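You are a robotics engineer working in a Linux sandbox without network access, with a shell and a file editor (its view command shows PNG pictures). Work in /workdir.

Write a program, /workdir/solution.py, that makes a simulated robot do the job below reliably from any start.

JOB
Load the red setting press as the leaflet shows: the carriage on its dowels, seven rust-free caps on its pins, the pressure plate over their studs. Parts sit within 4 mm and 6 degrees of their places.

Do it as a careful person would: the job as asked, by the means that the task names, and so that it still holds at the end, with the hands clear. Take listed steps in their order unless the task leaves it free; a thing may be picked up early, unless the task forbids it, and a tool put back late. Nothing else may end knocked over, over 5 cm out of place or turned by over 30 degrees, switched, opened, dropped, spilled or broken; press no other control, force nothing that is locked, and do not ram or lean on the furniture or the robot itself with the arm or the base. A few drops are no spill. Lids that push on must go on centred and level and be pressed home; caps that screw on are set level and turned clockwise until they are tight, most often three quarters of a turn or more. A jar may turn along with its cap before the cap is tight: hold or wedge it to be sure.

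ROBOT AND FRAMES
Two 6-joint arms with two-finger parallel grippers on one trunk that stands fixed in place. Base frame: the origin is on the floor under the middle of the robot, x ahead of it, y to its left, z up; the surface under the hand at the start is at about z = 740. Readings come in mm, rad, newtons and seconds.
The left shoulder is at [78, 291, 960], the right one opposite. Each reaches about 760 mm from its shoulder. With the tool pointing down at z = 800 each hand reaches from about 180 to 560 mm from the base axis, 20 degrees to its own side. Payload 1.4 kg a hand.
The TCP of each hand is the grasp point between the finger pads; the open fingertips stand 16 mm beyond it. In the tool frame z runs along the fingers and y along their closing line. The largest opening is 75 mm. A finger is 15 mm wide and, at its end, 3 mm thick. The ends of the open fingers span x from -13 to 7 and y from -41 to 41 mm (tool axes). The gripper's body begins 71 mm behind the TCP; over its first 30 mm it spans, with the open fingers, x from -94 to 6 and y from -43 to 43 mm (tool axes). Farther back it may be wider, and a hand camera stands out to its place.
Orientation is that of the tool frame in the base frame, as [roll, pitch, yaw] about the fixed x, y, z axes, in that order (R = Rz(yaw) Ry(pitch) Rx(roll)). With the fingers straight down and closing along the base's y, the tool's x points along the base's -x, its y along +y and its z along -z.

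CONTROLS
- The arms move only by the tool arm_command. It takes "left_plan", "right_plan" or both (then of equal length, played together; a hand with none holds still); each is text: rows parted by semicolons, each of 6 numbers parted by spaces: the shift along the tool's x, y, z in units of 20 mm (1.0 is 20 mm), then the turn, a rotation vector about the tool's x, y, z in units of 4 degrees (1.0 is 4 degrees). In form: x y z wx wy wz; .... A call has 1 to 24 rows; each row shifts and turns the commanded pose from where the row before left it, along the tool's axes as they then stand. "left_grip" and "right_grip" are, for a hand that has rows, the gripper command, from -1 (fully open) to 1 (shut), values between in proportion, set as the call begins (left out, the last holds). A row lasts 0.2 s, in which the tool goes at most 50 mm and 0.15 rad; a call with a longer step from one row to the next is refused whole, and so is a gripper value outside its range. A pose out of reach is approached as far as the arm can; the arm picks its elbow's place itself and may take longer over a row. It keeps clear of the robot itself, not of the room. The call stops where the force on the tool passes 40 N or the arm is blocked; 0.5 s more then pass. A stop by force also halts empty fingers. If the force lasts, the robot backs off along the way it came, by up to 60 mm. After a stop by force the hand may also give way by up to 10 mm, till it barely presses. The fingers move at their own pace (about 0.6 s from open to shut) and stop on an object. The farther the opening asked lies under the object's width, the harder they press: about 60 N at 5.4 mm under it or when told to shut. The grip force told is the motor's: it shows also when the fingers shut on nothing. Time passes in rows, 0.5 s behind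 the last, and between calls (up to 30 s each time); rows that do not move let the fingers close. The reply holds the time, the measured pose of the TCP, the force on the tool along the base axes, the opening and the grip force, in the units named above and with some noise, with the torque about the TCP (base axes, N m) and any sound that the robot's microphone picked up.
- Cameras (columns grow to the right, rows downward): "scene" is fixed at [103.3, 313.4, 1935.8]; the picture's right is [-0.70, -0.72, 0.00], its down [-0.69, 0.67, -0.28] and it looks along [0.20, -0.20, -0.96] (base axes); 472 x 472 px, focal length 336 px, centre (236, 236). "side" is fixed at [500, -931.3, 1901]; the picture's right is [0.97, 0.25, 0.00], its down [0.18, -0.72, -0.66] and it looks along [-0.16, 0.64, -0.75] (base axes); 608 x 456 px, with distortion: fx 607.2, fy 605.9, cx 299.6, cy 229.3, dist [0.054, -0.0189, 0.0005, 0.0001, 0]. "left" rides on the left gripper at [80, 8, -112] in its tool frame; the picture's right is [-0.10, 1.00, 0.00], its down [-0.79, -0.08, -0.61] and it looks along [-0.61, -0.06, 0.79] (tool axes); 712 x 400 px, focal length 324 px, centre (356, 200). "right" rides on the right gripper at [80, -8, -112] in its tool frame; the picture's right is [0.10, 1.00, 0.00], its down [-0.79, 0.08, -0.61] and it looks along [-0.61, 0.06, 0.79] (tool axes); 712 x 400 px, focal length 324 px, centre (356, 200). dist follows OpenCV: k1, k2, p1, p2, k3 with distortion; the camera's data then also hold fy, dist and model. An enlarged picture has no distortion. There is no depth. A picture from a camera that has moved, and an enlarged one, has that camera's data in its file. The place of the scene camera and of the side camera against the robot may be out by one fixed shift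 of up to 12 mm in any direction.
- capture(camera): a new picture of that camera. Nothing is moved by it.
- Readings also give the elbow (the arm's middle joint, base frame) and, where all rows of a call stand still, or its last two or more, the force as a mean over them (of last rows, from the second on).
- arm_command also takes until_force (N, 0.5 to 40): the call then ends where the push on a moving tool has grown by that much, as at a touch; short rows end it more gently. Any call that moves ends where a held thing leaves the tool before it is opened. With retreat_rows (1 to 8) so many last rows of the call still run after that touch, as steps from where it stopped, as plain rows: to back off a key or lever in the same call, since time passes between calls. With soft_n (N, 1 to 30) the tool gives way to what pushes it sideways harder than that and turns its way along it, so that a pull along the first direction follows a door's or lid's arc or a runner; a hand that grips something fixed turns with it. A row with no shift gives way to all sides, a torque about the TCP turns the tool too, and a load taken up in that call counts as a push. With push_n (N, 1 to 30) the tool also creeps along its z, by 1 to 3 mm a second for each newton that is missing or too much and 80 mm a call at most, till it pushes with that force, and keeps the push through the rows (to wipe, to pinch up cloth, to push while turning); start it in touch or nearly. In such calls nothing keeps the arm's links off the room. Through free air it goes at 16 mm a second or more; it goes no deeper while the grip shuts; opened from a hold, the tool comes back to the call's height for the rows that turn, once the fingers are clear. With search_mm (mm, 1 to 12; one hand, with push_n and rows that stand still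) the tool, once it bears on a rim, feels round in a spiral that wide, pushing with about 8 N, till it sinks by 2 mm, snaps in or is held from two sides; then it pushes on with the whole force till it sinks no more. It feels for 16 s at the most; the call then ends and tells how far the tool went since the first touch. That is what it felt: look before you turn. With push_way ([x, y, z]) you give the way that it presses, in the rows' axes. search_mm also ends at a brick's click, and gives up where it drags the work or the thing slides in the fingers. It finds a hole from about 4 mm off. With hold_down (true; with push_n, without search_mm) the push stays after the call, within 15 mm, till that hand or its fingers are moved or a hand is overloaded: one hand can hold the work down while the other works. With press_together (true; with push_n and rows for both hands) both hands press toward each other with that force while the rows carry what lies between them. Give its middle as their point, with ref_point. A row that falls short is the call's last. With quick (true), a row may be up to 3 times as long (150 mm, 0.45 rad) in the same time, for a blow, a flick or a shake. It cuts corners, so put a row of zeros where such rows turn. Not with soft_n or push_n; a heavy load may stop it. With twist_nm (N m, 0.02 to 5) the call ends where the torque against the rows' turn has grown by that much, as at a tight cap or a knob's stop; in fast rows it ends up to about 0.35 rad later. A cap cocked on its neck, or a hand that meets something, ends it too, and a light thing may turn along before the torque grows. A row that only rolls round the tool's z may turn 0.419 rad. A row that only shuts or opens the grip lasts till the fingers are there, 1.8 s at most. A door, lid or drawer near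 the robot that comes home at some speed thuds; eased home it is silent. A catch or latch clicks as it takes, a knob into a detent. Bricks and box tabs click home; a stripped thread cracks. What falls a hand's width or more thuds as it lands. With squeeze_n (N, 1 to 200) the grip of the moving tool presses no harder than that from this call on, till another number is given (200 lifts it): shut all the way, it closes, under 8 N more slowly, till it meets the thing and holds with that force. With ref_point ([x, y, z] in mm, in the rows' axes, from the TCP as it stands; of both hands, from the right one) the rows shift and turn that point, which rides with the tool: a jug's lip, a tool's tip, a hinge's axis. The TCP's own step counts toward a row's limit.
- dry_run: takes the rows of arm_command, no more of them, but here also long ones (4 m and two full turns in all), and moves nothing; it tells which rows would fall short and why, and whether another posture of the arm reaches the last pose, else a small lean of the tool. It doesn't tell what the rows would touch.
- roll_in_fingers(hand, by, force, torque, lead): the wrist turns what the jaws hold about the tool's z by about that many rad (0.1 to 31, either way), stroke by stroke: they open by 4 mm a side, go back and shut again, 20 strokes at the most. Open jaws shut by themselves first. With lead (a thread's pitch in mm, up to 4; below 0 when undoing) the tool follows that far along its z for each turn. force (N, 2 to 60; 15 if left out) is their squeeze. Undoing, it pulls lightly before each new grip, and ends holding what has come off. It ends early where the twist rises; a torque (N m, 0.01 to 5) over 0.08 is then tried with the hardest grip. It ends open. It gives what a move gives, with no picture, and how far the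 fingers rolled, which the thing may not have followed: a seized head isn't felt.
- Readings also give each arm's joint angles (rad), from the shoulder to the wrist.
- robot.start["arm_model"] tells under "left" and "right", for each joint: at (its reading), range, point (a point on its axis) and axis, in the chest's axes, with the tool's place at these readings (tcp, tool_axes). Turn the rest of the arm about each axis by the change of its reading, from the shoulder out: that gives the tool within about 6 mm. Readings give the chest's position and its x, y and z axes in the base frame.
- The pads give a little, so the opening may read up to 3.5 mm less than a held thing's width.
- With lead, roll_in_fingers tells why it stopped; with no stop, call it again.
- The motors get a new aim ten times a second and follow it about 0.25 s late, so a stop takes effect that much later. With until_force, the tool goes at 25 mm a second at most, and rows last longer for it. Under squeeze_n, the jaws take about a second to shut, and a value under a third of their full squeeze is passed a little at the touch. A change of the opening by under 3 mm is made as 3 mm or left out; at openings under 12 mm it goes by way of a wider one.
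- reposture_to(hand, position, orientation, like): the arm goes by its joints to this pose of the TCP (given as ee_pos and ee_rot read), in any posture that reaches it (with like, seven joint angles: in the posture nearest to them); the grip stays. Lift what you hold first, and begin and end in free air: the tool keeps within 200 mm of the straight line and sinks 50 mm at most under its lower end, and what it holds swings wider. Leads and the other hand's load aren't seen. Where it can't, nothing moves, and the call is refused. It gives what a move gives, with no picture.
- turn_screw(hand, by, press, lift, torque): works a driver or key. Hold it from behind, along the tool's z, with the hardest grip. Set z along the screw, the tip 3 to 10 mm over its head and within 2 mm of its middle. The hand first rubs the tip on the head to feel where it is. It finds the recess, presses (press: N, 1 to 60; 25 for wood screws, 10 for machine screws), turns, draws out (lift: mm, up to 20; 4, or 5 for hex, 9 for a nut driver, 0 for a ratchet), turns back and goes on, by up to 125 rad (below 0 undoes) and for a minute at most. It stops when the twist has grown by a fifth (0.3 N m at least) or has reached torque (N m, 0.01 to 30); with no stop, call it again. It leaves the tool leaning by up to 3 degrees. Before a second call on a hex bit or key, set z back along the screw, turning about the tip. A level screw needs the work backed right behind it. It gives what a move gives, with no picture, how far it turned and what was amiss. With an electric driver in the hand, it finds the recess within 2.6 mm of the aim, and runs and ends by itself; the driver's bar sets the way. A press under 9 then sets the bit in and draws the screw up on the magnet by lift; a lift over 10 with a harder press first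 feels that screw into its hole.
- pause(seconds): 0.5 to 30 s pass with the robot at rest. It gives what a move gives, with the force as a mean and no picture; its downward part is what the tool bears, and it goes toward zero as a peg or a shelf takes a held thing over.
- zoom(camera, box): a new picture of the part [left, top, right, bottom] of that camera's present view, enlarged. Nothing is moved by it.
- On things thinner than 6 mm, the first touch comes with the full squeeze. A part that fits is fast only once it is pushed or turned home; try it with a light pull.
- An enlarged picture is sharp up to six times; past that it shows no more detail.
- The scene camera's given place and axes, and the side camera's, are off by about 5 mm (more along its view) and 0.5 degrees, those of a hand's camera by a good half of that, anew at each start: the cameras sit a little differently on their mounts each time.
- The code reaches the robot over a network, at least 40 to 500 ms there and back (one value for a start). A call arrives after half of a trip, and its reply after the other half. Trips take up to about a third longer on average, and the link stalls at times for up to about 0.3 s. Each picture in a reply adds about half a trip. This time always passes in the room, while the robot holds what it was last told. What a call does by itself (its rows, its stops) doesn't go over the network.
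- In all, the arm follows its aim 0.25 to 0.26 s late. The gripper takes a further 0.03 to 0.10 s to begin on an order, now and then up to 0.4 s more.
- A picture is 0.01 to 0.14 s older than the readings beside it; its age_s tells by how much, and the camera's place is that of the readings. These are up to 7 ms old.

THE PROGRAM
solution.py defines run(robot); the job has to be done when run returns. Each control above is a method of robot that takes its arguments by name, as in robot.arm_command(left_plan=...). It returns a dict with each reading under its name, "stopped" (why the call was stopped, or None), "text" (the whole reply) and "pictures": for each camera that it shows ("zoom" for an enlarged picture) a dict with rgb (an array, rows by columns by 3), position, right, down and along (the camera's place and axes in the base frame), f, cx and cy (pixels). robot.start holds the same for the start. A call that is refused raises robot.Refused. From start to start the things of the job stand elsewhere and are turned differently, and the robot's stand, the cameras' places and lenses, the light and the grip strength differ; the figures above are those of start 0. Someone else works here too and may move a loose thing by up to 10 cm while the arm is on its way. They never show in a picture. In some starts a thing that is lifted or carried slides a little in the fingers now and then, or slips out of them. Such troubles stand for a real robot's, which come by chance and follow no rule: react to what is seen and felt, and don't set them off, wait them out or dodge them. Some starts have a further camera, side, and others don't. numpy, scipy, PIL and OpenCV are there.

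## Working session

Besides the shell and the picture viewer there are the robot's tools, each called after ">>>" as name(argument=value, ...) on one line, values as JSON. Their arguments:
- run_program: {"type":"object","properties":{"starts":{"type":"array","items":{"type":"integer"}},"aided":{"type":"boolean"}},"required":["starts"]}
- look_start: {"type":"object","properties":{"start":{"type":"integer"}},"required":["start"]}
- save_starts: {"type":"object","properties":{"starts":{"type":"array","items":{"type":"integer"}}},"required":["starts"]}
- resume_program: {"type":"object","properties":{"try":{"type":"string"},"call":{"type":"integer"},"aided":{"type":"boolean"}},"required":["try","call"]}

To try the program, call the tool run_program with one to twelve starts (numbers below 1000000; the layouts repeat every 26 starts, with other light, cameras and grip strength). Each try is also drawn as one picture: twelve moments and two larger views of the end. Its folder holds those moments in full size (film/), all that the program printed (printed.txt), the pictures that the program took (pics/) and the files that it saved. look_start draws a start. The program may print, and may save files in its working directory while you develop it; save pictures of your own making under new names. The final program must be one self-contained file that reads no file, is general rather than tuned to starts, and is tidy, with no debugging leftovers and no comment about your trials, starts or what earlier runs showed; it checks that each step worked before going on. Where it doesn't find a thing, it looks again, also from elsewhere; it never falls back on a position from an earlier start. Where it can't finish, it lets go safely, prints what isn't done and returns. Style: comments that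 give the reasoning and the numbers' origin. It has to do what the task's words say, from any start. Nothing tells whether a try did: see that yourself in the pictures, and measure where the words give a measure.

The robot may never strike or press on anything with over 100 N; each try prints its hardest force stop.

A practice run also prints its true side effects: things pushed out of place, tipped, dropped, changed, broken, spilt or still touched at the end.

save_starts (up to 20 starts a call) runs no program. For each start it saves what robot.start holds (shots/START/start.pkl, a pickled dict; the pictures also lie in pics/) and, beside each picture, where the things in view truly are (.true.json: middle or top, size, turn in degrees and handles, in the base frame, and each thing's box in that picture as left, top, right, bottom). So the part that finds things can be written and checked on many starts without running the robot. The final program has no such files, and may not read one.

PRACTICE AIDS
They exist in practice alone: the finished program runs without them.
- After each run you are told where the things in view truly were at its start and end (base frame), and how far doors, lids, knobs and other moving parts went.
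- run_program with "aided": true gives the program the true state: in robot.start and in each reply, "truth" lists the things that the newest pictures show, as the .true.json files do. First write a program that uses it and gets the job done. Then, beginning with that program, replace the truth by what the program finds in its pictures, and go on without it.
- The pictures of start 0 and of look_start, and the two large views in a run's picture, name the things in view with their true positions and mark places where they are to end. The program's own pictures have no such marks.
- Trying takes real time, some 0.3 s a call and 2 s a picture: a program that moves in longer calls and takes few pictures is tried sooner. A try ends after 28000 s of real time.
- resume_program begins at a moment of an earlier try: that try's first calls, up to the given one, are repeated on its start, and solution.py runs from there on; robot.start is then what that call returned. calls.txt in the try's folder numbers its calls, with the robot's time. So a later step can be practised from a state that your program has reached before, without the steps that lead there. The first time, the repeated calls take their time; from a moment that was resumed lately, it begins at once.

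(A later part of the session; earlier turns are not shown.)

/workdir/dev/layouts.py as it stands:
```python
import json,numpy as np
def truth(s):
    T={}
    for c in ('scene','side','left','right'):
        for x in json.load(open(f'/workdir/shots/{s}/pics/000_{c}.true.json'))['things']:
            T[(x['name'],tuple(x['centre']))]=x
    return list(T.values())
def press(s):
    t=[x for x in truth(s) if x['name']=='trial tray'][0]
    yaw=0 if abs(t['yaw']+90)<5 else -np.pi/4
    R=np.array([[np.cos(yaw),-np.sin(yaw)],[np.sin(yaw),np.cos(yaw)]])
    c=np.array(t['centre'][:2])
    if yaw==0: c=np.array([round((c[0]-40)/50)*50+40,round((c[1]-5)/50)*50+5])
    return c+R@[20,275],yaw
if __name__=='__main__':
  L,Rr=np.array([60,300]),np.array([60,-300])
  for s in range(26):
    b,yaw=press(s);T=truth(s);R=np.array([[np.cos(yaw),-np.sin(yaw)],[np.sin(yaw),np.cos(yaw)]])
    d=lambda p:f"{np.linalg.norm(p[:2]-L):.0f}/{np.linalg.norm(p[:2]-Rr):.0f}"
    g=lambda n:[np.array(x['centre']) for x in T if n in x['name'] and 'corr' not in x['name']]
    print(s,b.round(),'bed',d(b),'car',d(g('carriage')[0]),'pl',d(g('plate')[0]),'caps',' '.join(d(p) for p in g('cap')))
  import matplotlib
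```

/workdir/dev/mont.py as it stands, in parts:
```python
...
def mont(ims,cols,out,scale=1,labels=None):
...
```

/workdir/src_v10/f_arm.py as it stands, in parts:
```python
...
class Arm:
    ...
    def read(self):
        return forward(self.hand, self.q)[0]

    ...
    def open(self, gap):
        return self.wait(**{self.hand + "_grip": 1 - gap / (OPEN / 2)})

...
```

```bash
cd /workdir; cat src/f_arm.py; cat src/g_plan.py
```

```text
# ======================================================================================
# An arm.  Its readings are out by a few degrees in each joint; the belief holds that error as a
# lasting part and a small part (play, sag) that is forgotten as the arm moves.
# ======================================================================================
JOINT_ERROR = np.array([1.3, 1.3, 1.3, 3.0, 3.0, 3.5]) * DEG
PLAY = np.r_[np.array([0.15, 0.2, 0.2, 0.3, 0.3, 0.3]) * DEG, 0.6, 0.6, 0.6]
OPEN = 75.0
TOUCH, PRESSING = 15.0, 22.0        # N; the joints' friction explains neither such a rise, nor such a force at rest


class Trouble(Exception):
    """A step did not go as planned; the job looks again and tries anew."""


class Arm:
    def __init__(self, robot, hand, belief):
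        self.robot, self.hand, self.belief = robot, hand, belief
        self.error, self.q = np.zeros(15), None
        self.load = self.holds = None        # what it carries, and by which part
        belief.add(self, np.r_[JOINT_ERROR, PLAY])
        self.note(robot.start)
        self.aim = self.read()        # the commanded pose, which the rows move on
        self.mount = inv(self.read()) @ camera_pose(robot.start["pictures"][hand])
        self.camera = Frame(belief, self.mount, sigma(3, 3, 0.3, 0.3), self)
        self.fingers = Frame(belief, np.eye(4), sigma(0.2, 0.2, 0.1, 0.1), self)

    def note(self, reply):
        self.gap, self.force = reply[self.hand + "_finger_gap"], np.array(reply[self.hand + "_force"])
        self.reads(pose(reply[self.hand + "_ee_pos"],
                        Rotation.from_euler("xyz", reply[self.hand + "_ee_rot"]).as_matrix()))

    def reads(self, T):
        q = inverse(self.hand, T)
        if self.q is not None:
            self.loosen(math.exp(-np.linalg.norm(q - self.q) / 0.7))
        self.q = q

    def loosen(self, keep):
        self.belief.forget(self.index[6:], PLAY, keep)
        self.error[6:] *= keep

    def doubt(self):
        self.belief.P[self.index, self.index] += np.r_[JOINT_ERROR / 3, PLAY] ** 2

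    def shift(self, d):
        self.error = self.error + d

    def read(self):
        return forward(self.hand, self.q)[0]

    def joints(self):
        return self.q + self.error[:6] + self.error[6:12]

    def tool(self):
        """Where the tool truly is, as far as is known."""
        return shifted(forward(self.hand, self.joints())[0], self.error[12:])

    def links(self):
        """The arm as a shape in the base frame: bars 100 mm thick from the board to the gripper's housing."""
        T, points, _ = forward(self.hand, self.joints())
        chain = [points[0] - 50 * UP, *points[1:5], apply(T, (-TCP_ASIDE, 0, -125))]
        shape, ball = Shape(1), ring_points((0, 0), [(25, -43), (50, 0), (25, 43)], 6)
        for a, b in zip(chain, chain[1:]):
            shape.block(np.vstack([a + ball, b + ball]))
        return shape

    def twists(self):
        _, points, axes = forward(self.hand, self.joints())
        J = np.zeros((6, len(self.belief.P)))
        J[:, self.index] = np.hstack([np.hstack([np.cross(points, axes), axes]).T] * 2 + [np.eye(6, 3)])
        return J

    def readings_for(self, T):
        """The joint readings at which the tool truly is at T."""
        return inverse(self.hand, shifted(T, -self.error[12:])) - self.error[:6] - self.error[6:12]

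    def command(self, rows, **options):
        """Plays rows (shift and turn along the tool's axes); returns why it was stopped, if it was."""
        plan = "; ".join(" ".join(f"{v:.4f}" for v in np.r_[row[:3] / 20, row[3:] / (4 * DEG)]) for row in rows)
        try:
            reply = self.robot.arm_command(**{self.hand + "_plan": plan}, **options)
        except self.robot.Refused as refusal:
            raise Trouble(f"a move was refused ({refusal})") from refusal
        self.note(reply)
        stopped = reply["stopped"] or ("out of reach" if "out of reach" in reply["text"] else None)
        for row in rows:
            self.aim = self.aim @ pose(row[:3], turn(row[3:]))
        if stopped or "push_n" in options:
            self.aim = self.read()
        return stopped

    def follow(self, path, pace=30.0, **options):
        """Goes through the true poses of path at pace mm a row; returns why it was stopped, if it was."""
        start, goals = self.read(), list(forward(self.hand, self.readings_for(path))[0])
        while goals:
            # Rows reckoned from the reading keep the command's lead, which makes up for sag.  A lead of over 20 mm
            # (40 if it is upward, as under a load) means that a joint is held, though, and would throw the hand off
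            # its path once that is free; it is dropped.
            lead = offset(self.read(), self.aim)
            sag = np.linalg.norm(lead * (1, 1, 1, 250, 250, 250)) < 20 + np.clip(lead[2], 0, 20)
            at, rows = self.read() if sag else self.aim, []
            while goals and len(rows) < 22:
                d = offset(at, goals[0])
                n = math.ceil(max(np.linalg.norm(d[:3]) / pace, np.linalg.norm(d[3:]) / 0.13, 0.5))
                rows.append((d.reshape(2, 3) @ at[:3, :3]).ravel() / n)
                at = nudge(at, d / n)
                if n == 1:
                    goals.pop(0)
            stopped = self.command(rows + [np.zeros(6)] * (0 if goals else 2), **options)
            if stopped:
                return stopped
        # Stops leave the commanded pose uncertain.  After a long move that ends clear of the joints' stops, nothing
        # is held, so the lead is reckoned afresh.
        if (np.linalg.norm((self.read() - start)[:3, 3]) > 40 and np.linalg.norm(self.force) < TOUCH
                and slack(self, self.tool()) > 0.05):
            self.aim = self.read()
        return None

    def go(self, T, within=1.0, pace=15.0, **options):
        """Goes straight to T, to within so many mm sideways and about twice that in height.  Each move
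        comes to rest some 0.6 mm off by chance, so small misses are only half made up for."""
        for _ in range(10):
            d = offset(self.tool(), T)
            miss = max(np.linalg.norm(d[:2]), abs(d[2]) / 1.8, np.linalg.norm(d[3:]) / (0.7 * DEG))
            if miss < within:
                return None
            stopped = self.follow([nudge(self.tool(), d * (1.0 if miss > 2.0 else 0.6))], pace, **options)
            if stopped or np.linalg.norm(self.force) > PRESSING:
                return stopped or "it presses on something"
        return "it does not get there" if miss > within + 2 else None

    def ease(self):
        """Takes back the command's lead, which grows while the hand bears on something."""
        row = (offset(self.aim, self.read()).reshape(2, 3) @ self.aim[:3, :3]).ravel()
        return self.command([row / 2] * 2 + [np.zeros(6)] * 2)

    def wait(self, **options):
        return self.command([np.zeros(6)] * 5, **options)

    def open(self, gap):
        return self.wait(**{self.hand + "_grip": 1 - gap / (OPEN / 2)})

    def picture(self):
        data = self.robot.capture(camera=self.hand)["pictures"][self.hand]
        self.reads(camera_pose(data) @ inv(self.mount))
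        return Picture(data, self.camera)


def hand_balls(gap):
    """The gripper as balls (x, y, z, radius) in the tool frame; points where it has to get into gaps."""
    balls = []
    for z in (16, 11, 5, -2, -11, -20, -30, -41, -52, -64):
        x0, t = (np.interp(-z, -FINGER[:, 0], FINGER[:, i]) for i in (1, 2))
        xs = np.linspace(x0, 6, 2 + int((6 - x0) / (7 if z > -25 else 16)))
        balls += [(x, k * (gap / 2 + y), z, 0) for x in xs for y in (0, t) for k in (-1, 1)]
    balls += [(x, y, -77, 14) for x in np.linspace(-82, -6, 5) for y in (-31, -10, 10, 31)]            # body
    balls += [(x, y, z, 1) for x in np.linspace(-94, 6, 6) for y in (-43, 43) for z in (-64, -90)]
    balls += [(-44, 0, z, 32) for z in (-105, -125, -145)]                                             # housing
    balls += [(86 + 0.79 * a - 0.61 * b, y, -120 + 0.61 * a + 0.79 * b, 8)                             # camera
              for a, y, b in box_points((-17, 17), (-17, 17), (-7, 7))]
    return np.array(balls + [(87, 0, -118, 25), (50, 0, -118, 14), (20, 0, -118, 14)])                 # its bracket


def link_balls(points, axes):
    """Forearm, wrist and their motors as balls, about 5 mm fatter than they are, for an array of postures."""
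    _, _, elbow, wrist, knuckle, _ = np.moveaxis(points, 1, 0)
    centres = [elbow + s * (wrist - elbow) for s in np.linspace(0, 1, 7)]
    centres += [(wrist + knuckle) / 2] + [knuckle + s * axes[:, 4] for s in (0, 22, 44)]
    return np.dstack([np.stack(centres, 1), np.tile([55] + [48] * 6 + [46, 39, 39, 39], (len(points), 1))])


def thing_balls(shape):
    points = np.vstack([solid.points for solid in shape.solids] + [shape.points[::4]])
    return np.c_[points, np.zeros(len(points))]


# ======================================================================================
# Planning: how much room a pose has, free ways between poses, and holds.
# ======================================================================================
AMPLE, TIGHT = 30.0, 1.0        # more clearance than the one makes no difference, less than the other will not do
LOOSE_TOP = TRAY_FLOOR + CAP_TOP
LIFT = 100.0                    # takes a thing's underside over all loose things


class Room:
    """Obstacles, given as (shape, pose)."""

    def __init__(self, obstacles):
        self.groups = []
        for shape, T in obstacles:
            boxes = [apply(T, solid.points) for solid in shape.solids]
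            self.groups.append((inv(T), shape.solids, np.min([b.min(0) for b in boxes], 0),
                                np.max([b.max(0) for b in boxes], 0)))

    def clearance(self, balls):
        """The least distance from the obstacles for each set of balls (sets x balls x 4)."""
        return self.each(balls[..., :3].reshape(-1, 3), balls[..., 3].ravel()).reshape(balls.shape[:2]).min(1)

    def each(self, P, r=0.0):
        least, r = np.full(len(P), AMPLE), r + np.zeros(len(P))
        close = lambda Q, reach, low, high: np.flatnonzero(
            (np.abs(Q - (low + high) / 2) < (high - low) / 2 + reach[:, None] + AMPLE).all(1))
        for back, solids, low, high in self.groups:
            i = close(P, r, low, high)
            local, reach = apply(back, P[i]), r[i]
            for solid in solids if len(i) else ():
                j = close(local, reach, solid.low, solid.high)
                least[i[j]] = np.minimum(least[i[j]], solid.distance(local[j]) - reach[j])
        return least


def placed(poses, balls):
    poses = np.asarray(poses)
    P = balls[:, :3] @ poses[:, :3, :3].transpose(0, 2, 1) + poses[:, None, :3, 3]
    return np.concatenate([P, np.broadcast_to(balls[:, 3:], (*P.shape[:2], 1))], 2)


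def slack(arm, T):
    """How far (rad) the joints are from their stops, and from a straight or a tightly folded elbow.  The range
    binds the readings; the stops themselves bind the true angles, which are known to 3 degrees."""
    read, true = arm.readings_for(T), inverse(arm.hand, T)
    low, high = np.minimum(read, true - 3 * DEG), np.maximum(read, true + 3 * DEG)
    return np.minimum(np.minimum(low - JOINT_LOW, JOINT_HIGH - high).min(-1),
                      np.minimum(read[..., 2] - FOREARM_BEND - 0.2, 2.65 - read[..., 2]))


def clearance(arm, room, poses, balls):
    """For each tool pose, the room that the arm has with these balls on its tool."""
    hand, (_, points, axes) = placed(poses, balls), forward(arm.hand, inverse(arm.hand, poses))
    # The robot keeps its hand 40 mm off the middle line of the upper arm.
    off, along = hand[..., :3] - points[:, 1:2], unit(points[:, 2:3] - points[:, 1:2])
    off -= np.clip((off * along).sum(2, keepdims=True), 0, UPPER_ARM) * along
    own = (np.linalg.norm(off, axis=2) - hand[..., 3]).min(1) - 45
    return np.minimum(own, room.clearance(np.concatenate([hand, link_balls(points, axes)], 1)))


def polar(arm, T):
    v = T[:3, 3] - ARM_BASE[arm.hand]
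    azimuth = math.atan2(v[1], v[0])
    return np.array([azimuth, math.hypot(v[0], v[1]), T[2, 3]]), rot_z(-azimuth) @ T[:3, :3]


def from_polar(arm, c, R):
    x, y, _ = ARM_BASE[arm.hand]
    return pose((x + c[1] * math.cos(c[0]), y + c[1] * math.sin(c[0]), c[2]), rot_z(c[0]) @ R)


def sweep(arm, A, B):
    """Poses from A to B, 25 mm or 0.1 rad apart, on an arc about the arm's base."""
    (a, Ra), (b, Rb) = polar(arm, A), polar(arm, B)
    swing, spin = abs(b[0] - a[0]), turn_vector(Rb @ Ra.T)
    length = math.hypot(swing * max(a[1], b[1]), *(b - a)[1:])
    n = math.ceil(max(length / 25, (np.linalg.norm(spin) + swing) / 0.1, 0.5))
    return [from_polar(arm, a + s * (b - a), turn(s * spin) @ Ra) for s in np.arange(1, n + 1) / n]


def find_way(arm, room, balls, A, B, margin=14.0):
    """Poses from A to B that keep the margin (less near an end that has less itself), or None.
    Two trees grow from the ends toward random poses till they meet; then corners are cut."""
    ends = np.array([A[:3, 3], B[:3, 3]])
    tight = clearance(arm, room, [A, B], balls) - 1.5
    stiff = min(0.03, slack(arm, A) - 0.02, slack(arm, B) - 0.02)

    def leg(start, end):
        """The free part of the sweep, and whether that is all of it."""
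        poses = sweep(arm, start, end)
        away = np.linalg.norm(np.array(poses)[:, None, :3, 3] - ends, axis=2)
        free = clearance(arm, room, poses, balls) >= np.minimum(margin, (tight + 0.1 * away).min(1))
        n = np.argmin(np.r_[free & (slack(arm, poses) >= stiff), False])
        return poses[:n], n == len(poses)

    def grow(tree, T):
        """A tree is a list of ways from its root; the one that ends nearest to T is carried on toward it."""
        way = min(tree, key=lambda w: np.linalg.norm(offset(w[-1], T) * (1, 1, 1, 150, 150, 150)))
        poses, whole = leg(way[-1], T)
        tree += [way + poses[:n] for n in {len(poses) // 2, len(poses)} if n]
        return way + poses, whole

    (a, Ra), (b, Rb) = polar(arm, A), polar(arm, B)
    random, trees, T = np.random.default_rng(0), ([[A]], [[B]]), B
    for n in range(600):
        out, _ = grow(trees[n % 2], T)
        back, met = grow(trees[1 - n % 2], out[-1])
        if met:
            way = (out + back[-2::-1])[::1 - 2 * (n % 2)]
            for _ in range(min(25, 5 * n)):
                i, j = sorted(random.integers(len(way), size=2))
                poses, whole = leg(way[i], way[j])
                if whole and len(poses) < j - i:
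                    way[i + 1:j + 1] = poses
            return way[1:]
        s = random.choice([0, 1, random.random()])
        R = Ra if random.random() > s else Rb
        R = rot_z(random.random() * math.atan2(R[0, 1], R[1, 1]) + random.normal(0, 0.15)) @ R
        if (not arm.load or n > 200) and random.random() < 0.4:        # a load is tilted only if nothing else helps
            R = R @ turn([0, random.uniform(-0.6, 0.6), 0])
        T = from_polar(arm, a + s * (b - a) + random.random() * random.uniform((-0.4, -260, -40), (0.4, 100, 220)), R)
    return None


PINCH = np.array([-1.0, 0.0, 10.0])       # a line through this point crosses the fingertip fully at any tilt
HEADINGS = np.arange(36) * 10 * DEG
SYMMETRY = {"cap": 36, "plate": 6, "carriage": 1}       # how many of the headings' turns leave a thing the same


def crowding(room):
    """A cost for having only so many mm of room: 1 at 8 mm, 8 at 2 mm, too much under TIGHT."""
    return np.where(room < TIGHT, np.inf, np.exp((8 - np.maximum(room, 0)) / 2.9))


def pose_costs(arm, room, poses, balls, lift, leeway=0.0):
    """What each tool pose costs, from which the hand is to go straight up by lift, or which it comes down to."""
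    ease = np.minimum(slack(arm, poses), slack(arm, shifted(poses, lift * UP))) + 0.03 * leeway
    least = np.where(ease > 0.01, AMPLE, 0.0)
    for rise in np.linspace(0, lift, 3):
        i = np.flatnonzero(least >= TIGHT)
        if len(i):
            least[i] = np.minimum(least[i], clearance(arm, room, shifted(poses[i], rise * UP), balls) + leeway)
    tilt = np.arctan2(-poses[:, 2, 0], -poses[:, 2, 2])        # a moderate forward tilt shows the camera the most
    return crowding(least) + 3 * np.exp(-np.maximum(ease, 0) / 0.15) + ((tilt - 20 * DEG) / (35 * DEG)) ** 2


def end_hold(floor, R):
    """A hold on an upright round part, with the fingertips down to the height floor."""
    lowest = min((R @ (np.array([x, 0, FINGER[0, 0]]) - PINCH))[2] for x in (6, FINGER[0, 1]))
    return pose((floor - lowest) * UP - R @ PINCH, R)


def side_hold(height, depth, R):
    """A hold across a cap's side, with the fingertips' leading corner at that height and depth beyond its axis."""
    inward = unit(R[:, 2] * (1, 1, 0))
    corner = max((R @ (x, 0, FINGER[0, 0]) for x in (6, FINGER[0, 1])), key=lambda p: p @ inward)
    return pose(height * UP + depth * inward - corner, R)


class Holds:
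    """All the holds of one sort on a round part: tool poses in the thing's frame, as an array by variant, tilt and
    heading.  A variant is a cost (for being less firm) and a function that makes the pose from the tool's axes."""

    def __init__(self, kind, width, opening, variants, tilts=range(-45, 91, 5)):
        self.kind, self.width, self.opening = kind, width, opening
        self.size = (len(variants), len(tilts), len(HEADINGS))
        self.poses = np.array([make(tool_axes(h, t * DEG)) for _, make in variants for t in tilts for h in HEADINGS])
        self.cost = np.array([cost for cost, _ in variants])[:, None, None]
        self.balls = hand_balls(opening)

    def gripped(self, gap):
        """The pads give by up to 3.5 mm, and the stud has a groove."""
        return -5.5 < gap - self.width < 2.5

    def at(self, arm, room, T, lift=LIFT):
        """What each hold costs on a thing at the pose T, which the open fingers have to pass on their way down."""
        poses, own = T @ self.poses, Room([(SHAPES[self.kind], T)])
        cost = pose_costs(arm, room, poses, self.balls, lift)
        # The robot's board should not come between the hand's camera and the thing.
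        cost += 3 * SHAPES["trunk"].solids[0].hides(apply(T, 30 * UP), (poses @ arm.camera.T)[:, :3, 3], 10.0)
        i = np.flatnonzero(np.isfinite(cost))
        for rise in (0, 10, 20) if len(i) and (self.kind == "carriage" or lean_of(T) > 12 * DEG) else ():
            cost[i] += crowding(own.clearance(placed(shifted(poses[i], rise * UP), self.balls)) + 2) / 6
        return cost.reshape(self.size)

    def any_turn(self, cost):
        """The costs at a place where the thing may be set down in any of its equal turns."""
        n = SYMMETRY[self.kind]
        return np.min([np.roll(cost, k * 36 // n, -1) for k in range(n)], 0)


def end_holds(kind, width, opening, *floors):
    return Holds(kind, width, opening, [(1.5 * n, functools.partial(end_hold, z)) for n, z in enumerate(floors)])


def side_holds(cost, height, depth):
    radius = STUD_RADIUS if height > CAP_SHOULDER else CAP_RADIUS
    width = 2 * math.sqrt(radius ** 2 - min(depth, 0) ** 2)
    return Holds("cap", width, width + (7 if depth < 0 else 10), [(cost, functools.partial(side_hold, height, depth))],
                 [*range(-162, -17, 6), *range(18, 163, 6)])


# A cap is held by its stud, the carriage by its centre pin, the plate by its knob.
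HOLDS = {"cap": end_holds("cap", 2 * STUD_RADIUS, 24.0, CAP_SHOULDER + 1.5),
         "carriage": end_holds("carriage", 27.4, 39.0, 17.0, 25.0),
         "plate": end_holds("plate", 29.6, 44.0, 15.0, 24.0)}
# A fallen cap is also held by its side: at its middle, or near its open end if it is far off.  Where it has rolled
# against something, the fingertips take its stud, or stop short of its axis: at 7 mm, a friction of 0.4 still holds.
SIDE_HOLDS = [side_holds(*sort) for sort in ((0, CAP_MIDDLE, 10), (2, CAP_MIDDLE, 5), (4, 14, 7), (6, CAP_MIDDLE, 0),
                                             (8, 10, 2), (8, 71, 1), (12, CAP_MIDDLE, -7), (13, 20, -7), (14, 47, -6),
                                             (16, 6, -6))]
HOOK = hand_balls(0)[hand_balls(0)[:, 2] < -10]       # the shut gripper, less the tips that go into a hole


def best_hook(arm, room, plate):
    """The roomiest tool pose with the lowest corner of the shut fingertips in a hole of the plate, and its room.
    That corner goes to 1.5 mm over the table, which leaves 5 mm of the hole's wall to pull on."""
    poses, tip = [], np.array(box_points((FINGER[0, 1], 6), (-3, 3), (16,)))
    azimuth, holes = polar(arm, plate)[0][0], apply(plate, np.c_[PINS[1:], np.full(6, 1.5)])
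    for swing, tilt, roll in itertools.product(range(-60, 61, 5), range(20, 56, 2), range(-30, 31, 10)):
        R = tool_axes(azimuth + swing * DEG, tilt * DEG) @ rot_z(roll * DEG)
        corner = min(tip @ R.T, key=lambda p: p[2])
        poses += [T for T in (pose(hole - corner, R) for hole in holes) if slack(arm, T) > 0.05]
    free = [c for i in range(0, len(poses), 500) for c in clearance(arm, room, poses[i:i + 500], HOOK)]
    return max(zip(free, poses), key=lambda option: option[0], default=(-np.inf, None))


def slides(arm, room, plate, hook):
    """Straight pulls from a hook that keep arm and plate clear: the tool's last pose, and the plate's."""
    for way in ring_points((0, 0), [(1, 0)], 24):
        middle = plate[:3, 3]
        for length in range(10, 181, 10):
            T = shifted(hook, length * way)
            tip = np.r_[apply(T, (0, 0, 16))[:2], middle[2]]
            if (tip - middle) @ way < 15:
                break                                    # that would be a push, which goes astray
            middle = tip + 50 * unit(middle - tip)       # the plate trails behind its hole
            rim = ring_points(middle, [(68 + 6, middle[2] + 10)])
            if (slack(arm, T) < 0.03 or clearance(arm, room, [T], HOOK)[0] < 0 or room.each(rim).min() < 0
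                    or room.each(rim - 20 * UP).max() > 0):
                break
            if length % 30 == 0:
                yield T, pose(middle, plate[:3, :3])
```

```bash
cd /workdir; cat src/c_things.py; cat dev/x_debug.py dev/x_resume.py dev/t_slips.py dev/mont.py dev/pics.py
```

```text
# ======================================================================================
# The things.  Their sizes are measured in the hand cameras' pictures.  Each frame has its
# origin in the middle of the thing's underside; the press's lies on the table under the centre
# pin's place, with x toward its rear and y toward its left.
# ======================================================================================
TABLE = 740.0
BED, DOWEL_TOP, COLLAR, PIN_TOP = 34.0, 52.0, 13.0, 59.0
CAP_RADIUS, CAP_MIDDLE, CAP_SHOULDER, CAP_TOP, STUD_RADIUS = 18.5, 33.0, 62.7, 77.6, 7.5
TRAY_HALF, TRAY_FLOOR = (131.0, 68.0), 6.0
PINS = [(0.0, 0.0)] + hexagon(50.0)


def press_shape():
    s = Shape(4.0)
    front, head, rear, inner, outer, base = -105.6, 141.7, 273.0, 139.5, 151.4, 22.0
    for x, y, z in (((-80, 88), (-88, 88), (base, BED)),                  # bed
                    ((head, rear), (-outer, outer), (251, 276)),          # head
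                    ((177, 228), (-25, 25), (276, 390))):                 # cylinder
        s.line(*[(x[i], y[j], z[1]) for i, j in ((0, 0), (1, 0), (1, 1), (0, 1), (0, 0))])
        s.block(box_points(x, y, z))
    s.block(box_points((front, rear), (-outer, outer), (0, base)))
    s.block(box_points((rear - 12, rear), (-outer, outer), (0, 251)))
    s.block(ring_points((200, 0), [(56, 160), (56, 251)]))                # ram
    s.block(box_points((185, 220), (-150, -25), (276, 380)))              # room for the hose
    s.line((front, -outer, 0), (front, outer, 0))
    s.line((front, -inner, base), (front, inner, base))
    for k in (-1, 1):
        s.lathe((52, 66 * k), [(3, BED), (3, DOWEL_TOP)], [1])
        s.circle((-68.3, 76.8 * k), 4, BED)                               # screw heads
        s.circle((-90.4, 116.1 * k), 5, base + 0.5)
        s.circle((113, 116.1 * k), 5, base + 0.5)
        s.block([(x, y * k, z) for y in (inner, outer)                    # side wall
                 for x, z in ((front, 0), (front, 85), (head, 251), (rear, 251), (rear, 0))])
        for y in (inner, outer):
            s.line((front, y * k, base), (front, y * k, 85), (head, y * k, 251))
        s.line((front, inner * k, 85), (front, outer * k, 85))
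        s.line((front, outer * k, 0), (rear, outer * k, 0), (rear, outer * k, 276))
        s.line((front, inner * k, base), (rear - 12, inner * k, base))
        s.line(*[(x, 128.4 * k, z) for x, z in ((218.6, 61.3), (-56, 61.3), (-56, 71.8), (218.6, 71.8))])
        s.block(box_points((-56, 218.6), (129 * k, inner * k), (61.3, 71.8)))     # lamp strip
        s.line(*[(x, y * k, 29) for x, y in ((240, 52.1), (94, 52.1), (94, 64.3), (240, 64.3))])   # rail
        s.block(ring_points((205, 82 * k), [(9, base), (9, 251)], 6))     # post
    return s


def carriage_shape():
    s = Shape(2.5)
    rim = [(68, -78), (68, 78), (-12, 78), (-68, 40), (-68, -40), (-12, -78)]
    s.line(*[(*c, 5) for c in rim + rim[:1]])
    s.block([(*c, z) for c in rim for z in (0, 5)])
    for k in (-1, 1):
        s.circle((52, 66 * k), 5, 5)
    for c in PINS:
        s.lathe(c, [(17.8, 5), (17.8, COLLAR)], [0, 1])
        s.lathe(c, [(13.7, COLLAR), (13.7, 37.7), (5.4, PIN_TOP)], [1, 2])
    return s


def plate_shape():
    s = Shape(2.5)
    s.lathe((0, 0), [(68, 0), (68, 6.5)], [1])
    for c in PINS[1:]:
        s.circle(c, 9.6, 6.5)
    s.lathe((0, 0), [(14.8, 7), (14.8, 34), (14, 36)], [0])
    return s


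def cap_shape():
    s = Shape(2.0)
    s.lathe((0, 0), [(CAP_RADIUS, 0), (CAP_RADIUS, 52), (15.7, 58.6), (10.3, CAP_SHOULDER)], [0])
    s.lathe((0, 0), [(STUD_RADIUS, CAP_SHOULDER), (STUD_RADIUS, CAP_TOP)], [0, 1])
    return s


def tray_shape():
    s = Shape(4.0)
    x, y = TRAY_HALF
    for z in (0, 30):
        s.line((-x, -y, z), (x, -y, z), (x, y, z), (-x, y, z), (-x, -y, z))
    s.block(box_points((-x, x), (-y, y), (0, 30)))
    return s


def bench_shape():
    """What stands round the press, in the press's frame; it is only kept clear of."""
    s = Shape(4.0)
    s.block(box_points((-228, 468), (-548, 652), (-40, 0)))               # table top
    s.block(box_points((468, 600), (-1000, 1000), (-40, 900)))            # wall
    s.block([(x, y, z) for y in (190, 625) for x, z in ((200, 0), (330, 320), (468, 320), (468, 0))])   # leaflet
    s.block(box_points((265, 445), (-385, -255), (0, 25)))                # calculator
    s.block(box_points((355, 445), (-525, -435), (0, 260)))               # radio
    s.block(box_points((-228, 468), (-1000, -585), (-40, 80)))            # the next bench with its crate
    return s


def trunk_shape():
    """The board that carries the arms and the mast behind it, in the base frame."""
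    s = Shape(4.0)
    s.block(box_points((-100, 162), (-438, 438), (795, 860)))
    s.block(box_points((-80, 10), (-40, 40), (860, 2000)))
    return s


# A finger's cross sections in the tool frame: z, least x, thickness.  Its straight edge is at x = 6.
FINGER = np.array([(16, -7.5, 3), (-11, -32, 7.6), (-45, -70, 22), (-64, -94, 28)])


@functools.cache
def gripper_shape(gap):
    s = Shape(2.5)
    for k in (-1, 1):
        y = lambda t: k * (gap / 2 + t)
        s.line((-53.7, y(2.6), -36), (-7.5, y(0.1), 15.6), (5.9, y(0), 15.6), (5.9, y(2.9), 15.6),
               (5.9, y(7.65), -11), (5.9, y(21.9), -45))
        for pair in zip(FINGER, FINGER[1:]):
            s.block([p for z, x, t in pair for p in box_points((x, 6), (y(0), y(t)), (z,))])
    s.block(box_points((-94, 6), (-80, 80), (-100, -64)))
    return s


SHAPES = {"press": press_shape(), "carriage": carriage_shape(), "plate": plate_shape(), "cap": cap_shape(),
          "tray": tray_shape(), "bench": bench_shape(), "trunk": trunk_shape()}

# ---- debug layer
import pickle,time,traceback,sys
np.set_printoptions(precision=1,suppress=True,linewidth=200)
LOG=open('log.txt','w');DBG=dict(ba=[],n=0,calls=0,truth=None,clock=0,pics=[])
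def log(*a): print(f"[{DBG['calls']}]",*a,file=LOG,flush=True)
def nm(t): return (t.colour() or t.kind)[:5]+str(int(t.index[0])//6)
def _wrap(cls,name,before=None,after=None):
    f=getattr(cls,name)
    def g(self,*a,**k):
        if before: before(self,*a,**k)
        r=f(self,*a,**k)
        if after: after(self,r,*a,**k)
        return r
    setattr(cls,name,g)
_fit=fit;FITS=[]
def fit(picture,shape,X,spread,blockers,hints=()):
    o=_fit(picture,shape,X,spread,blockers,hints);FITS.append((shape,o,X));return o
def _obs(self,r,picture):
    seen=r;missed=[t for t in DBG["before"] if t not in self.things];DBG['n']+=1
    cam=picture.camera.arm.hand if picture.camera.arm else 'fixed'
    bad=[(o,sh) for sh,o,X in FITS if o and not any(t.shape is sh and np.linalg.norm((k.X-X)[:3,3])<25 for t,k in seen.items())]
    if cam!='fixed' or missed:
        log(f"  pic{DBG['n']} {cam}",' '.join(f"{nm(t)}:{o.score:.2f}/{o.share:.1f}/{o.surprise:.0f}" for t,o in seen.items()),'| no:',' '.join(f"{[k for k,v in SHAPES.items() if v is sh][0][:3]}:{o.score:.2f}/{o.share:.1f}/{o.surprise:.0f}" for o,sh in bad),'MISSED' if missed else '',*map(nm,missed))
    DBG['pics'].append((DBG['n'],cam,cv2.imencode('.jpg',picture.rgb[...,::-1],[1,93])[1],[o.u.astype(np.float32) for o in seen.values()],[o.u.astype(np.float32) for o,_ in bad]))
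    DBG.setdefault('ba',[]).append((DBG['n'],picture.f,picture.centre,picture.camera.world(),[(t.kind,t.colour(),bool(t.arm),t.seated,o.X,o.score) for t,o in seen.items()],[(a.hand,a.tool(),a.gap) for a in self.arms],[(t.kind,t.world()) for t in self.things]))
_wrap(World,'observe',lambda s,*a:(FITS.clear(),DBG.update(before=list(s.things))),_obs)
def rel(w,t): X=inv(w.press.world())@t.world(); return f"{X[:3,3]} yaw {yaw_of(X)/DEG:.1f} lean {lean_of(X)/DEG:.1f}"
_wrap(World,'add',None,lambda s,t,*a,**k:s.press and log('  found',nm(t),f'{t.score:.2f}',rel(s,t)))
def _cmd(self,r,rows,**o):
    ld=offset(self.read(),self.aim);n=np.linalg.norm(ld*(1,1,1,250,250,250));DBG.setdefault('lead',[]).append(n)
    if n>16: log('    LEAD',ld[:3],ld[3:]/DEG,self.q/DEG)
    if r or any('grip' in k for k in o) or np.abs(self.force).max()>9: log(f"    {self.hand} rows {len(rows)} {o} F {self.force} gap {self.gap}",r or '')
_wrap(Arm,'command',None,_cmd)
def _go(self,r,T,*a,**k):
    d=offset(self.tool(),T)
    if r or np.linalg.norm(d[:2])>1.2*k.get('within',1): log('    go left',d[:3],d[3:]/DEG,'F',self.force)
_wrap(Arm,'go',None,_go)
def tru(t):
    if not DBG['truth']: return ''
    x=min(DBG['truth'],key=lambda x:np.linalg.norm(t.middle()-x['centre']));return f"TRUE {x['name'][:6]} {x['centre']} y{x['yaw']} t{x['tilt']}"
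def hd(T): return f"tilt {math.degrees(math.atan2(-T[2,0],-T[2,2])):.0f} head {math.degrees(math.atan2(-T[0,1],T[1,1])):.0f}"
def _plan(s,r,t,seat,*a): log('plan',nm(t),rel(s.world,t),f'cost {r[0]:.1f}',*([r.arm.hand,(f'SIDE{SIDE_HOLDS.index(r.holds)}' if r.holds in SIDE_HOLDS else ''),hd(t.world()@r.hold),'direct' if r.goal is seat else f'relay {r.goal.T[:2,3]} lean {lean_of(r.goal.T)/DEG:.0f}'] if r.arm else []))
_wrap(Job,'plan',None,_plan)
def _cl(s,r,a):
    d=offset(DBG['held'],a.load.T)
    if np.linalg.norm(d[:3]+np.cross(d[3:],PINCH-a.load.T[:3,3]))>1.5 or np.linalg.norm(d[3:])>2*DEG: log('  SLID',nm(a.load),d[:3]+np.cross(d[3:],PINCH-a.load.T[:3,3]),d[3:]/DEG,'gap',a.gap)
_wrap(Job,'check_load',lambda s,a:DBG.update(held=a.load.T),_cl)
_wrap(Job,'take',lambda s,a,t,*x:log('take',nm(t)))
_wrap(Job,'draw_near',lambda s,t:log('DRAW',nm(t)))
_wrap(Job,'lower',None,lambda s,r,*a:r or log('CAUGHT'))
def _sd(s,a,seat,*x): DBG['t']=a.load;log('set_down',nm(a.load))
def _sd2(s,r,a,seat,*x):
    X=inv(seat.world())@DBG['t'].world();log('  set',X[:3,3],f"yaw {yaw_of(X)/DEG:.1f} lean {lean_of(X)/DEG:.1f}",hd(a.tool()))
_wrap(Job,'set_down',_sd,_sd2)
_wrap(Scout,'inspect',None,lambda s,r,a,t,*x:log('inspected',nm(t),r,rel(s.world,t),tru(t)))
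_ti=Trouble.__init__
def state(w): return dict(things=[(t.kind,t.T,t.arm and t.arm.hand,t.seated,t.votes,t.score) for t in w.things],arms=[(a.q,a.error,a.gap,a.camera.T) for a in w.arms],cams={k:c.T for k,c in w.cameras.items()},way=DBG.get('way'))
_fw=find_way
def find_way(arm,room,balls,A,B,*a,**k): DBG['way']=(arm.hand,balls,A,B);return _fw(arm,room,balls,A,B,*a,**k)
_wrap(World,'__init__',lambda s,*a:DBG.update(w=s))
def _t(self,*a): log('TROUBLE',*a);pickle.dump(state(DBG['w']),open(f"state{DBG['calls']}.pkl",'wb'));_ti(self,*a)
Trouble.__init__=_t
_run=run
class Spy:
    def __init__(s,r): s.r=r;s.start=r.start;s.Refused=r.Refused
    def __getattr__(s,n):
        f=getattr(s.r,n)
        def g(**k):
            DBG['calls']+=1;r=f(**k)
            if n=='arm_command' and 'sound' in r['text'].lower(): log('    SOUND',[l for l in r['text'].split('\n') if 'sound' in l.lower()])
            if 'truth' in r and r['truth']: DBG['truth']=r['truth']
            return r
        return g
def run(robot):
    t=time.time()
    try: _run(Spy(robot))
    except Exception: tb=traceback.format_exc();log(tb);print(tb[-400:])
    pickle.dump(DBG['pics'],open('pics.pkl','wb'));pickle.dump(DBG['ba'],open('ba.pkl','wb'));log('lead pct',np.percentile(DBG.get('lead',[0]),[50,90,99,100]));import resource;print('MB',resource.getrusage(0).ru_maxrss//1024,'real',round(time.time()-t),'cpu',round(time.process_time()))
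_wrap(World,'sight_press',lambda s,p:FITS.clear(),lambda s,r,p:log('sight',r,[round(o.score,2) for _,o,_ in FITS if o],FITS[-1][1] and round(FITS[-1][1].share,2)))
_wrap(Arm,'doubt',lambda s:log('DOUBT ARM'))

# ---- test: resume in mid-job; the parts that are already seated are told to the program
DONE=5
class Res:
    def __init__(s,r):
        s.r=r;s.Refused=r.Refused;st=dict(r.pause(seconds=0.5));st['pictures']={}
        for cam in ('scene','left','right','side'):
            try: st['pictures'].update(r.capture(camera=cam)['pictures'])
            except r.Refused: pass
        s.start=st
    def __getattr__(s,n): return getattr(s.r,n)
def _fp(w,r,*a):
    if not r: return
    for kind,T,col in [('carriage',pose((0,0,BED)),None)]+[('cap',pose((*PINS[p],BED+COLLAR)),c) for p,c in CAPS[:DONE]]:
        t=Thing(w.belief,kind,w.press.world()@T);t.doubt(t.spread(2,1));t.seated=True;t.score=.85
        if col: t.votes={col:1}
        w.things.append(t)
    w.may_lie.add('bright')
_wrap(World,'find_press',None,_fp)
_fill=Job.fill
def _f(s,seat,kind,colour=None):
    for t in s.world.things:
        if t.seated and t.kind==kind and np.linalg.norm((t.world()-seat.world())[:3,3])<8 and not seat.thing:
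            seat.thing=t;return
    return _fill(s,seat,kind,colour)
Job.fill=_f
_run2=run
def run(robot): _run2(Res(robot))
exec(open('/workdir/dev/env.py').read())
import os
class R: start=pickle.load(open('/workdir/shots/0/start.pkl','rb'))
w=World(R);M={a.hand:inv(a.mount) for a in w.arms}
for d in sorted(sum((glob.glob(a) for a in sys.argv[1:]),[])):
    ep=[];last={'left':False,'right':False}
    for f in sorted(glob.glob(d+'/pics/*_left.png')+glob.glob(d+'/pics/*_right.png'),key=lambda f:int(os.path.basename(f).split('_')[0])):
        n,h=os.path.basename(f)[:-4].split('_');D=json.load(open(f[:-4]+'.json'));D['rgb']=cv2.imread(f)[...,::-1];pic=Picture(D,None)
        sc=[fit(pic,gripper_shape(g),M[h],np.diag(sigma(2,2,.3,.3)**2),[]).score for g in (0.0,14.0,24.0,29.0,37.0,46.0,75.0)]
        shut=np.argmax(sc)==0 and sc[0]>.5
        if shut and not last[h]: ep.append(h[0]+n)
        last[h]=shut
    print(d,ep,flush=True)
import sys,pickle
from PIL import Image,ImageDraw
import numpy as np
def mont(ims,cols,out,scale=1,labels=None):
    ims=[Image.fromarray(i) if isinstance(i,np.ndarray) else i for i in ims]
    if scale!=1: ims=[i.resize((int(i.size[0]*scale),int(i.size[1]*scale)),Image.LANCZOS) for i in ims]
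    w=max(i.size[0] for i in ims);h=max(i.size[1] for i in ims)
    W=Image.new('RGB',(w*cols,h*((len(ims)+cols-1)//cols)))
    for k,i in enumerate(ims):
        i=i.copy()
        if labels: ImageDraw.Draw(i).text((3,3),str(labels[k]),fill='yellow')
        W.paste(i,((k%cols)*w,(k//cols)*h))
    W.save(out)
import sys,pickle,glob,cv2,numpy as np
exec(open('/workdir/dev/mont.py').read())
d=sorted(glob.glob(f'/workdir/runs/*_start{sys.argv[1]}'))[-1] if '_' not in sys.argv[1] else '/workdir/runs/'+sys.argv[1]
P={p[0]:p for p in pickle.load(open(d+'/pics.pkl','rb'))};ims=[];raw='raw' in sys.argv
ns=[int(a) for a in sys.argv[2:] if a.isdigit()]
for n in ns:
    _,cam,j,good,bad=P[n];im=cv2.imdecode(j,1)[...,::-1].copy()
    for us,c in(() if raw else((good,(0,255,0)),(bad,(255,0,255)))):
        for u in us:
            for p in u[::2]: cv2.circle(im,(int((p[0]-.5)*16),int((p[1]-.5)*16)),10,c,-1,cv2.LINE_AA,4)
    ims.append(im)
mont(ims,min(2,len(ims)),'/tmp/a.png',1,ns)
```

```bash
cd /workdir; cat dev/env.py; ls runs/040_start1114/pics/*.png | xargs -n1 basename | sed 's/.png//' | sort -n | tr '\n' ' ' | cut -c1-4500; echo; timeout 400 python3 dev/t_slips.py runs/040_start1114 runs/040_start1115
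```

```text
import sys,pickle,glob,time,json
for f in sorted(glob.glob('/workdir/src/[a-z]_*.py'))+['/workdir/dev/mont.py','/workdir/dev/layouts.py']:
    exec(compile(open(f).read().split("if __name__")[0],f,'exec'))
np.set_printoptions(precision=2,suppress=True,linewidth=170)
def draw(pic,outlines,scale=1):
    im=cv2.resize(pic.rgb,None,fx=scale,fy=scale,interpolation=cv2.INTER_CUBIC)
    for o in outlines:
        if o is None: continue
        for p in o.u: cv2.circle(im,(int((p[0]*scale-.5)*16),int((p[1]*scale-.5)*16)),11,(0,255,0),-1,cv2.LINE_AA,4)
    return im

def load_state(f):
    st=pickle.load(open(f,'rb'))
    class R: start=pickle.load(open('/workdir/shots/0/start.pkl','rb'))
    j=Job(R);w=j.world;arms={a.hand:a for a in w.arms}
    for a,(q,e,g,c) in zip(w.arms,st['arms']): a.q,a.error,a.gap,a.camera.T=q,e,g,c
    for k,T,h,se,v,sc in st['things']:
        t=Thing(w.belief,k,T);t.seated,t.votes,t.score=se,v,sc;w.things.append(t)
        if h: t.arm=arms[h];arms[h].load=t
        if k=='press': w.press=t
    return j,st

class Cam:
    def __init__(s,C): s.C=C;s.arm=None
    def world(s): return s.C
def run_dir(s): return sorted(glob.glob(f'/workdir/runs/*_start{s}'))[-1] if '_' not in str(s) else '/workdir/runs/'+s
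def load_run(s):
    d=run_dir(s);return {p[0]:p for p in pickle.load(open(d+'/pics.pkl','rb'))},{b[0]:b for b in pickle.load(open(d+'/ba.pkl','rb'))}
def get_pic(P,B,n):
    return Picture(dict(rgb=cv2.imdecode(P[n][2],1)[...,::-1],f=B[n][1],cx=B[n][2][0],cy=B[n][2][1]),Cam(B[n][3]))
def crop(pic,u,S=470,step=2):
    c=(u.min(0)+u.max(0))/2;h=np.ptp(u,axis=0).max()/2+8;s=S/(2*h)
    M=np.array([[s,0,S/2-s*(c[0]-.5)-.5],[0,s,S/2-s*(c[1]-.5)-.5]]);im=cv2.warpAffine(pic.rgb,M,(S,S),flags=cv2.INTER_CUBIC)
    im=(255*(im/255)**.7).astype(np.uint8)
    for p in ((u-c)*s+S/2-.5)[::step]: cv2.circle(im,(int(p[0]*16),int(p[1]*16)),16,(255,0,0),-1,cv2.LINE_AA,4)
    return im
000_left 000_right 000_scene 000_side 007_scene 008_zoom 009_zoom 010_zoom 011_zoom 012_zoom 013_zoom 014_zoom 015_zoom 016_zoom 017_zoom 019_zoom 020_zoom 021_zoom 022_zoom 023_zoom 024_zoom 025_zoom 026_zoom 027_zoom 033_left 036_left 039_left 044_left 047_left 049_left 054_left 058_left 060_left 063_left 066_left 070_left 074_left 084_right 087_right 090_right 095_right 098_right 102_right 105_right 108_right 110_right 112_right 116_right 126_right 130_right 140_left 143_left 145_left 152_left 155_left 159_left 161_left 167_left 170_left 172_left 174_left 176_left 181_left 186_left 189_left 192_left 203_right 206_right 210_right 215_right 218_right 221_right 225_right 231_right 236_right 239_right 241_right 246_right 250_right 254_right 258_right 263_right 265_right 272_right 276_right 281_right 284_right 287_right 290_right 293_right 298_right 300_right 308_left 312_left 314_left 319_left 322_left 324_left 327_left 334_left 337_left 340_left 343_left 347_left 351_left 353_left 358_left 362_left 364_left 367_left 371_left 374_left 377_left 383_zoom 384_zoom 385_zoom 386_zoom 387_zoom 388_zoom 389_zoom 390_zoom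 391_zoom 392_zoom 393_zoom 394_zoom 395_zoom 396_zoom 397_zoom 398_zoom 399_zoom 400_zoom 401_zoom 403_zoom 404_zoom 405_zoom 406_zoom 407_zoom 408_zoom 409_zoom 410_zoom 411_zoom 412_zoom 413_zoom 414_zoom 415_zoom 416_zoom 417_zoom 422_left 426_left 431_right 434_right 440_left 445_right 450_right 453_right 456_right 465_left 473_right 481_left 484_left 487_left 497_right 506_left 509_left 519_right 528_left 532_left 534_left 537_left 540_left 544_left 552_right 555_right 558_right 563_zoom 564_zoom 565_zoom 566_zoom 567_zoom 568_zoom 569_zoom 570_zoom 571_zoom 572_zoom 573_zoom 574_zoom 575_zoom 576_zoom 577_zoom 578_zoom 579_zoom 580_zoom 581_zoom 582_zoom 583_zoom 584_zoom 585_zoom 586_zoom 587_zoom 588_zoom 589_zoom 590_zoom 591_zoom 592_zoom 593_zoom 594_zoom 595_zoom 596_zoom 601_left 605_left 610_right 613_right 620_left 624_right 628_right 630_right 632_right 642_left 650_right 658_left 660_left 663_left 671_right 680_left 685_left 692_right 699_left 701_left 703_left 705_left 708_left 712_left 719_right 721_right 728_left 730_left 734_left 738_right 743_left 746_left 749_left 751_left 759_right 761_right 764_right 766_right 771_zoom 772_zoom 773_zoom 774_zoom 775_zoom 776_zoom 777_zoom 778_zoom 779_zoom 780_zoom 781_zoom 782_zoom 783_zoom 784_zoom 785_zoom 786_zoom 787_zoom 788_zoom 789_zoom 790_zoom 791_zoom 792_zoom 793_zoom 794_zoom 795_zoom 796_zoom 797_zoom 798_zoom 799_zoom 800_zoom 801_zoom 802_zoom 803_zoom 804_zoom 809_left 813_left 820_right 823_right 829_left 834_right 837_right 840_right 842_right 850_left 858_right 866_left 870_left 873_left 882_right 891_left 894_left 896_left 906_right 913_left 916_left 919_left 921_left 924_left 932_right 939_left 945_right 952_left 958_right 965_left 969_left 971_left 974_left 977_left 980_left 983_left 990_right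 996_left 998_left 

runs/040_start1114 ['l152', 'r298']
runs/040_start1115 ['r166', 'r363']
```

```bash
cd /workdir; cat > dev/m.py <<'EOF'
import sys,glob,os
exec(open('/workdir/dev/mont.py').read())
d='/workdir/runs/'+sys.argv[1];cols=int(sys.argv[2]);sc=float(sys.argv[3]);out=sys.argv[4]
fs=[glob.glob(f'{d}/pics/{int(n):03d}_*.png')[0] for n in sys.argv[5:]]
mont([Image.open(f).convert('RGB') for f in fs],cols,out,sc,[os.path.basename(f)[:-4] for f in fs])
EOF
python3 dev/m.py 040_start1114 3 0.7 /tmp/a.png 290 293 298 300 308 312 314 319 322
ls runs/040_start1115/pics/*.png | xargs -n1 basename | sed 's/.png//' | sort -n | grep -v zoom| tr '\n' ' ' | cut -c1-4500
```

```text
000_left 000_right 000_scene 000_side 007_scene 047_left 050_left 053_left 060_left 063_left 066_left 072_left 077_left 084_left 088_left 093_left 098_left 101_left 104_left 109_left 114_left 116_left 121_left 134_left 137_left 145_right 147_right 151_right 154_right 160_right 166_right 170_right 175_right 178_right 181_right 185_right 188_right 191_right 194_right 196_right 200_right 203_right 205_right 210_right 215_right 218_right 222_right 228_right 233_right 235_right 238_right 241_right 243_right 247_right 251_right 257_right 261_right 264_right 269_right 273_right 279_right 282_right 285_right 287_right 289_right 301_right 305_right 309_right 313_right 317_right 322_right 325_right 328_right 330_right 334_right 342_right 346_right 348_right 352_right 354_right 359_right 363_right 403_left 405_left 411_right 418_left 426_right 433_left 435_left 441_right 446_left 449_left 456_right 463_left 466_left 472_right 476_left 478_left 485_right 492_left 494_left 501_right 508_left 513_left 521_right 528_left 535_right 537_right 539_right 547_left 549_left 552_left 555_left 558_left 562_left 564_left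 567_left 570_left 574_left 583_right 591_left 595_left 598_left 603_left 607_left 611_left 618_right 628_left 636_right 639_right 641_right 647_left 649_left 651_left 654_left 657_left 664_right 673_left 675_left 
```

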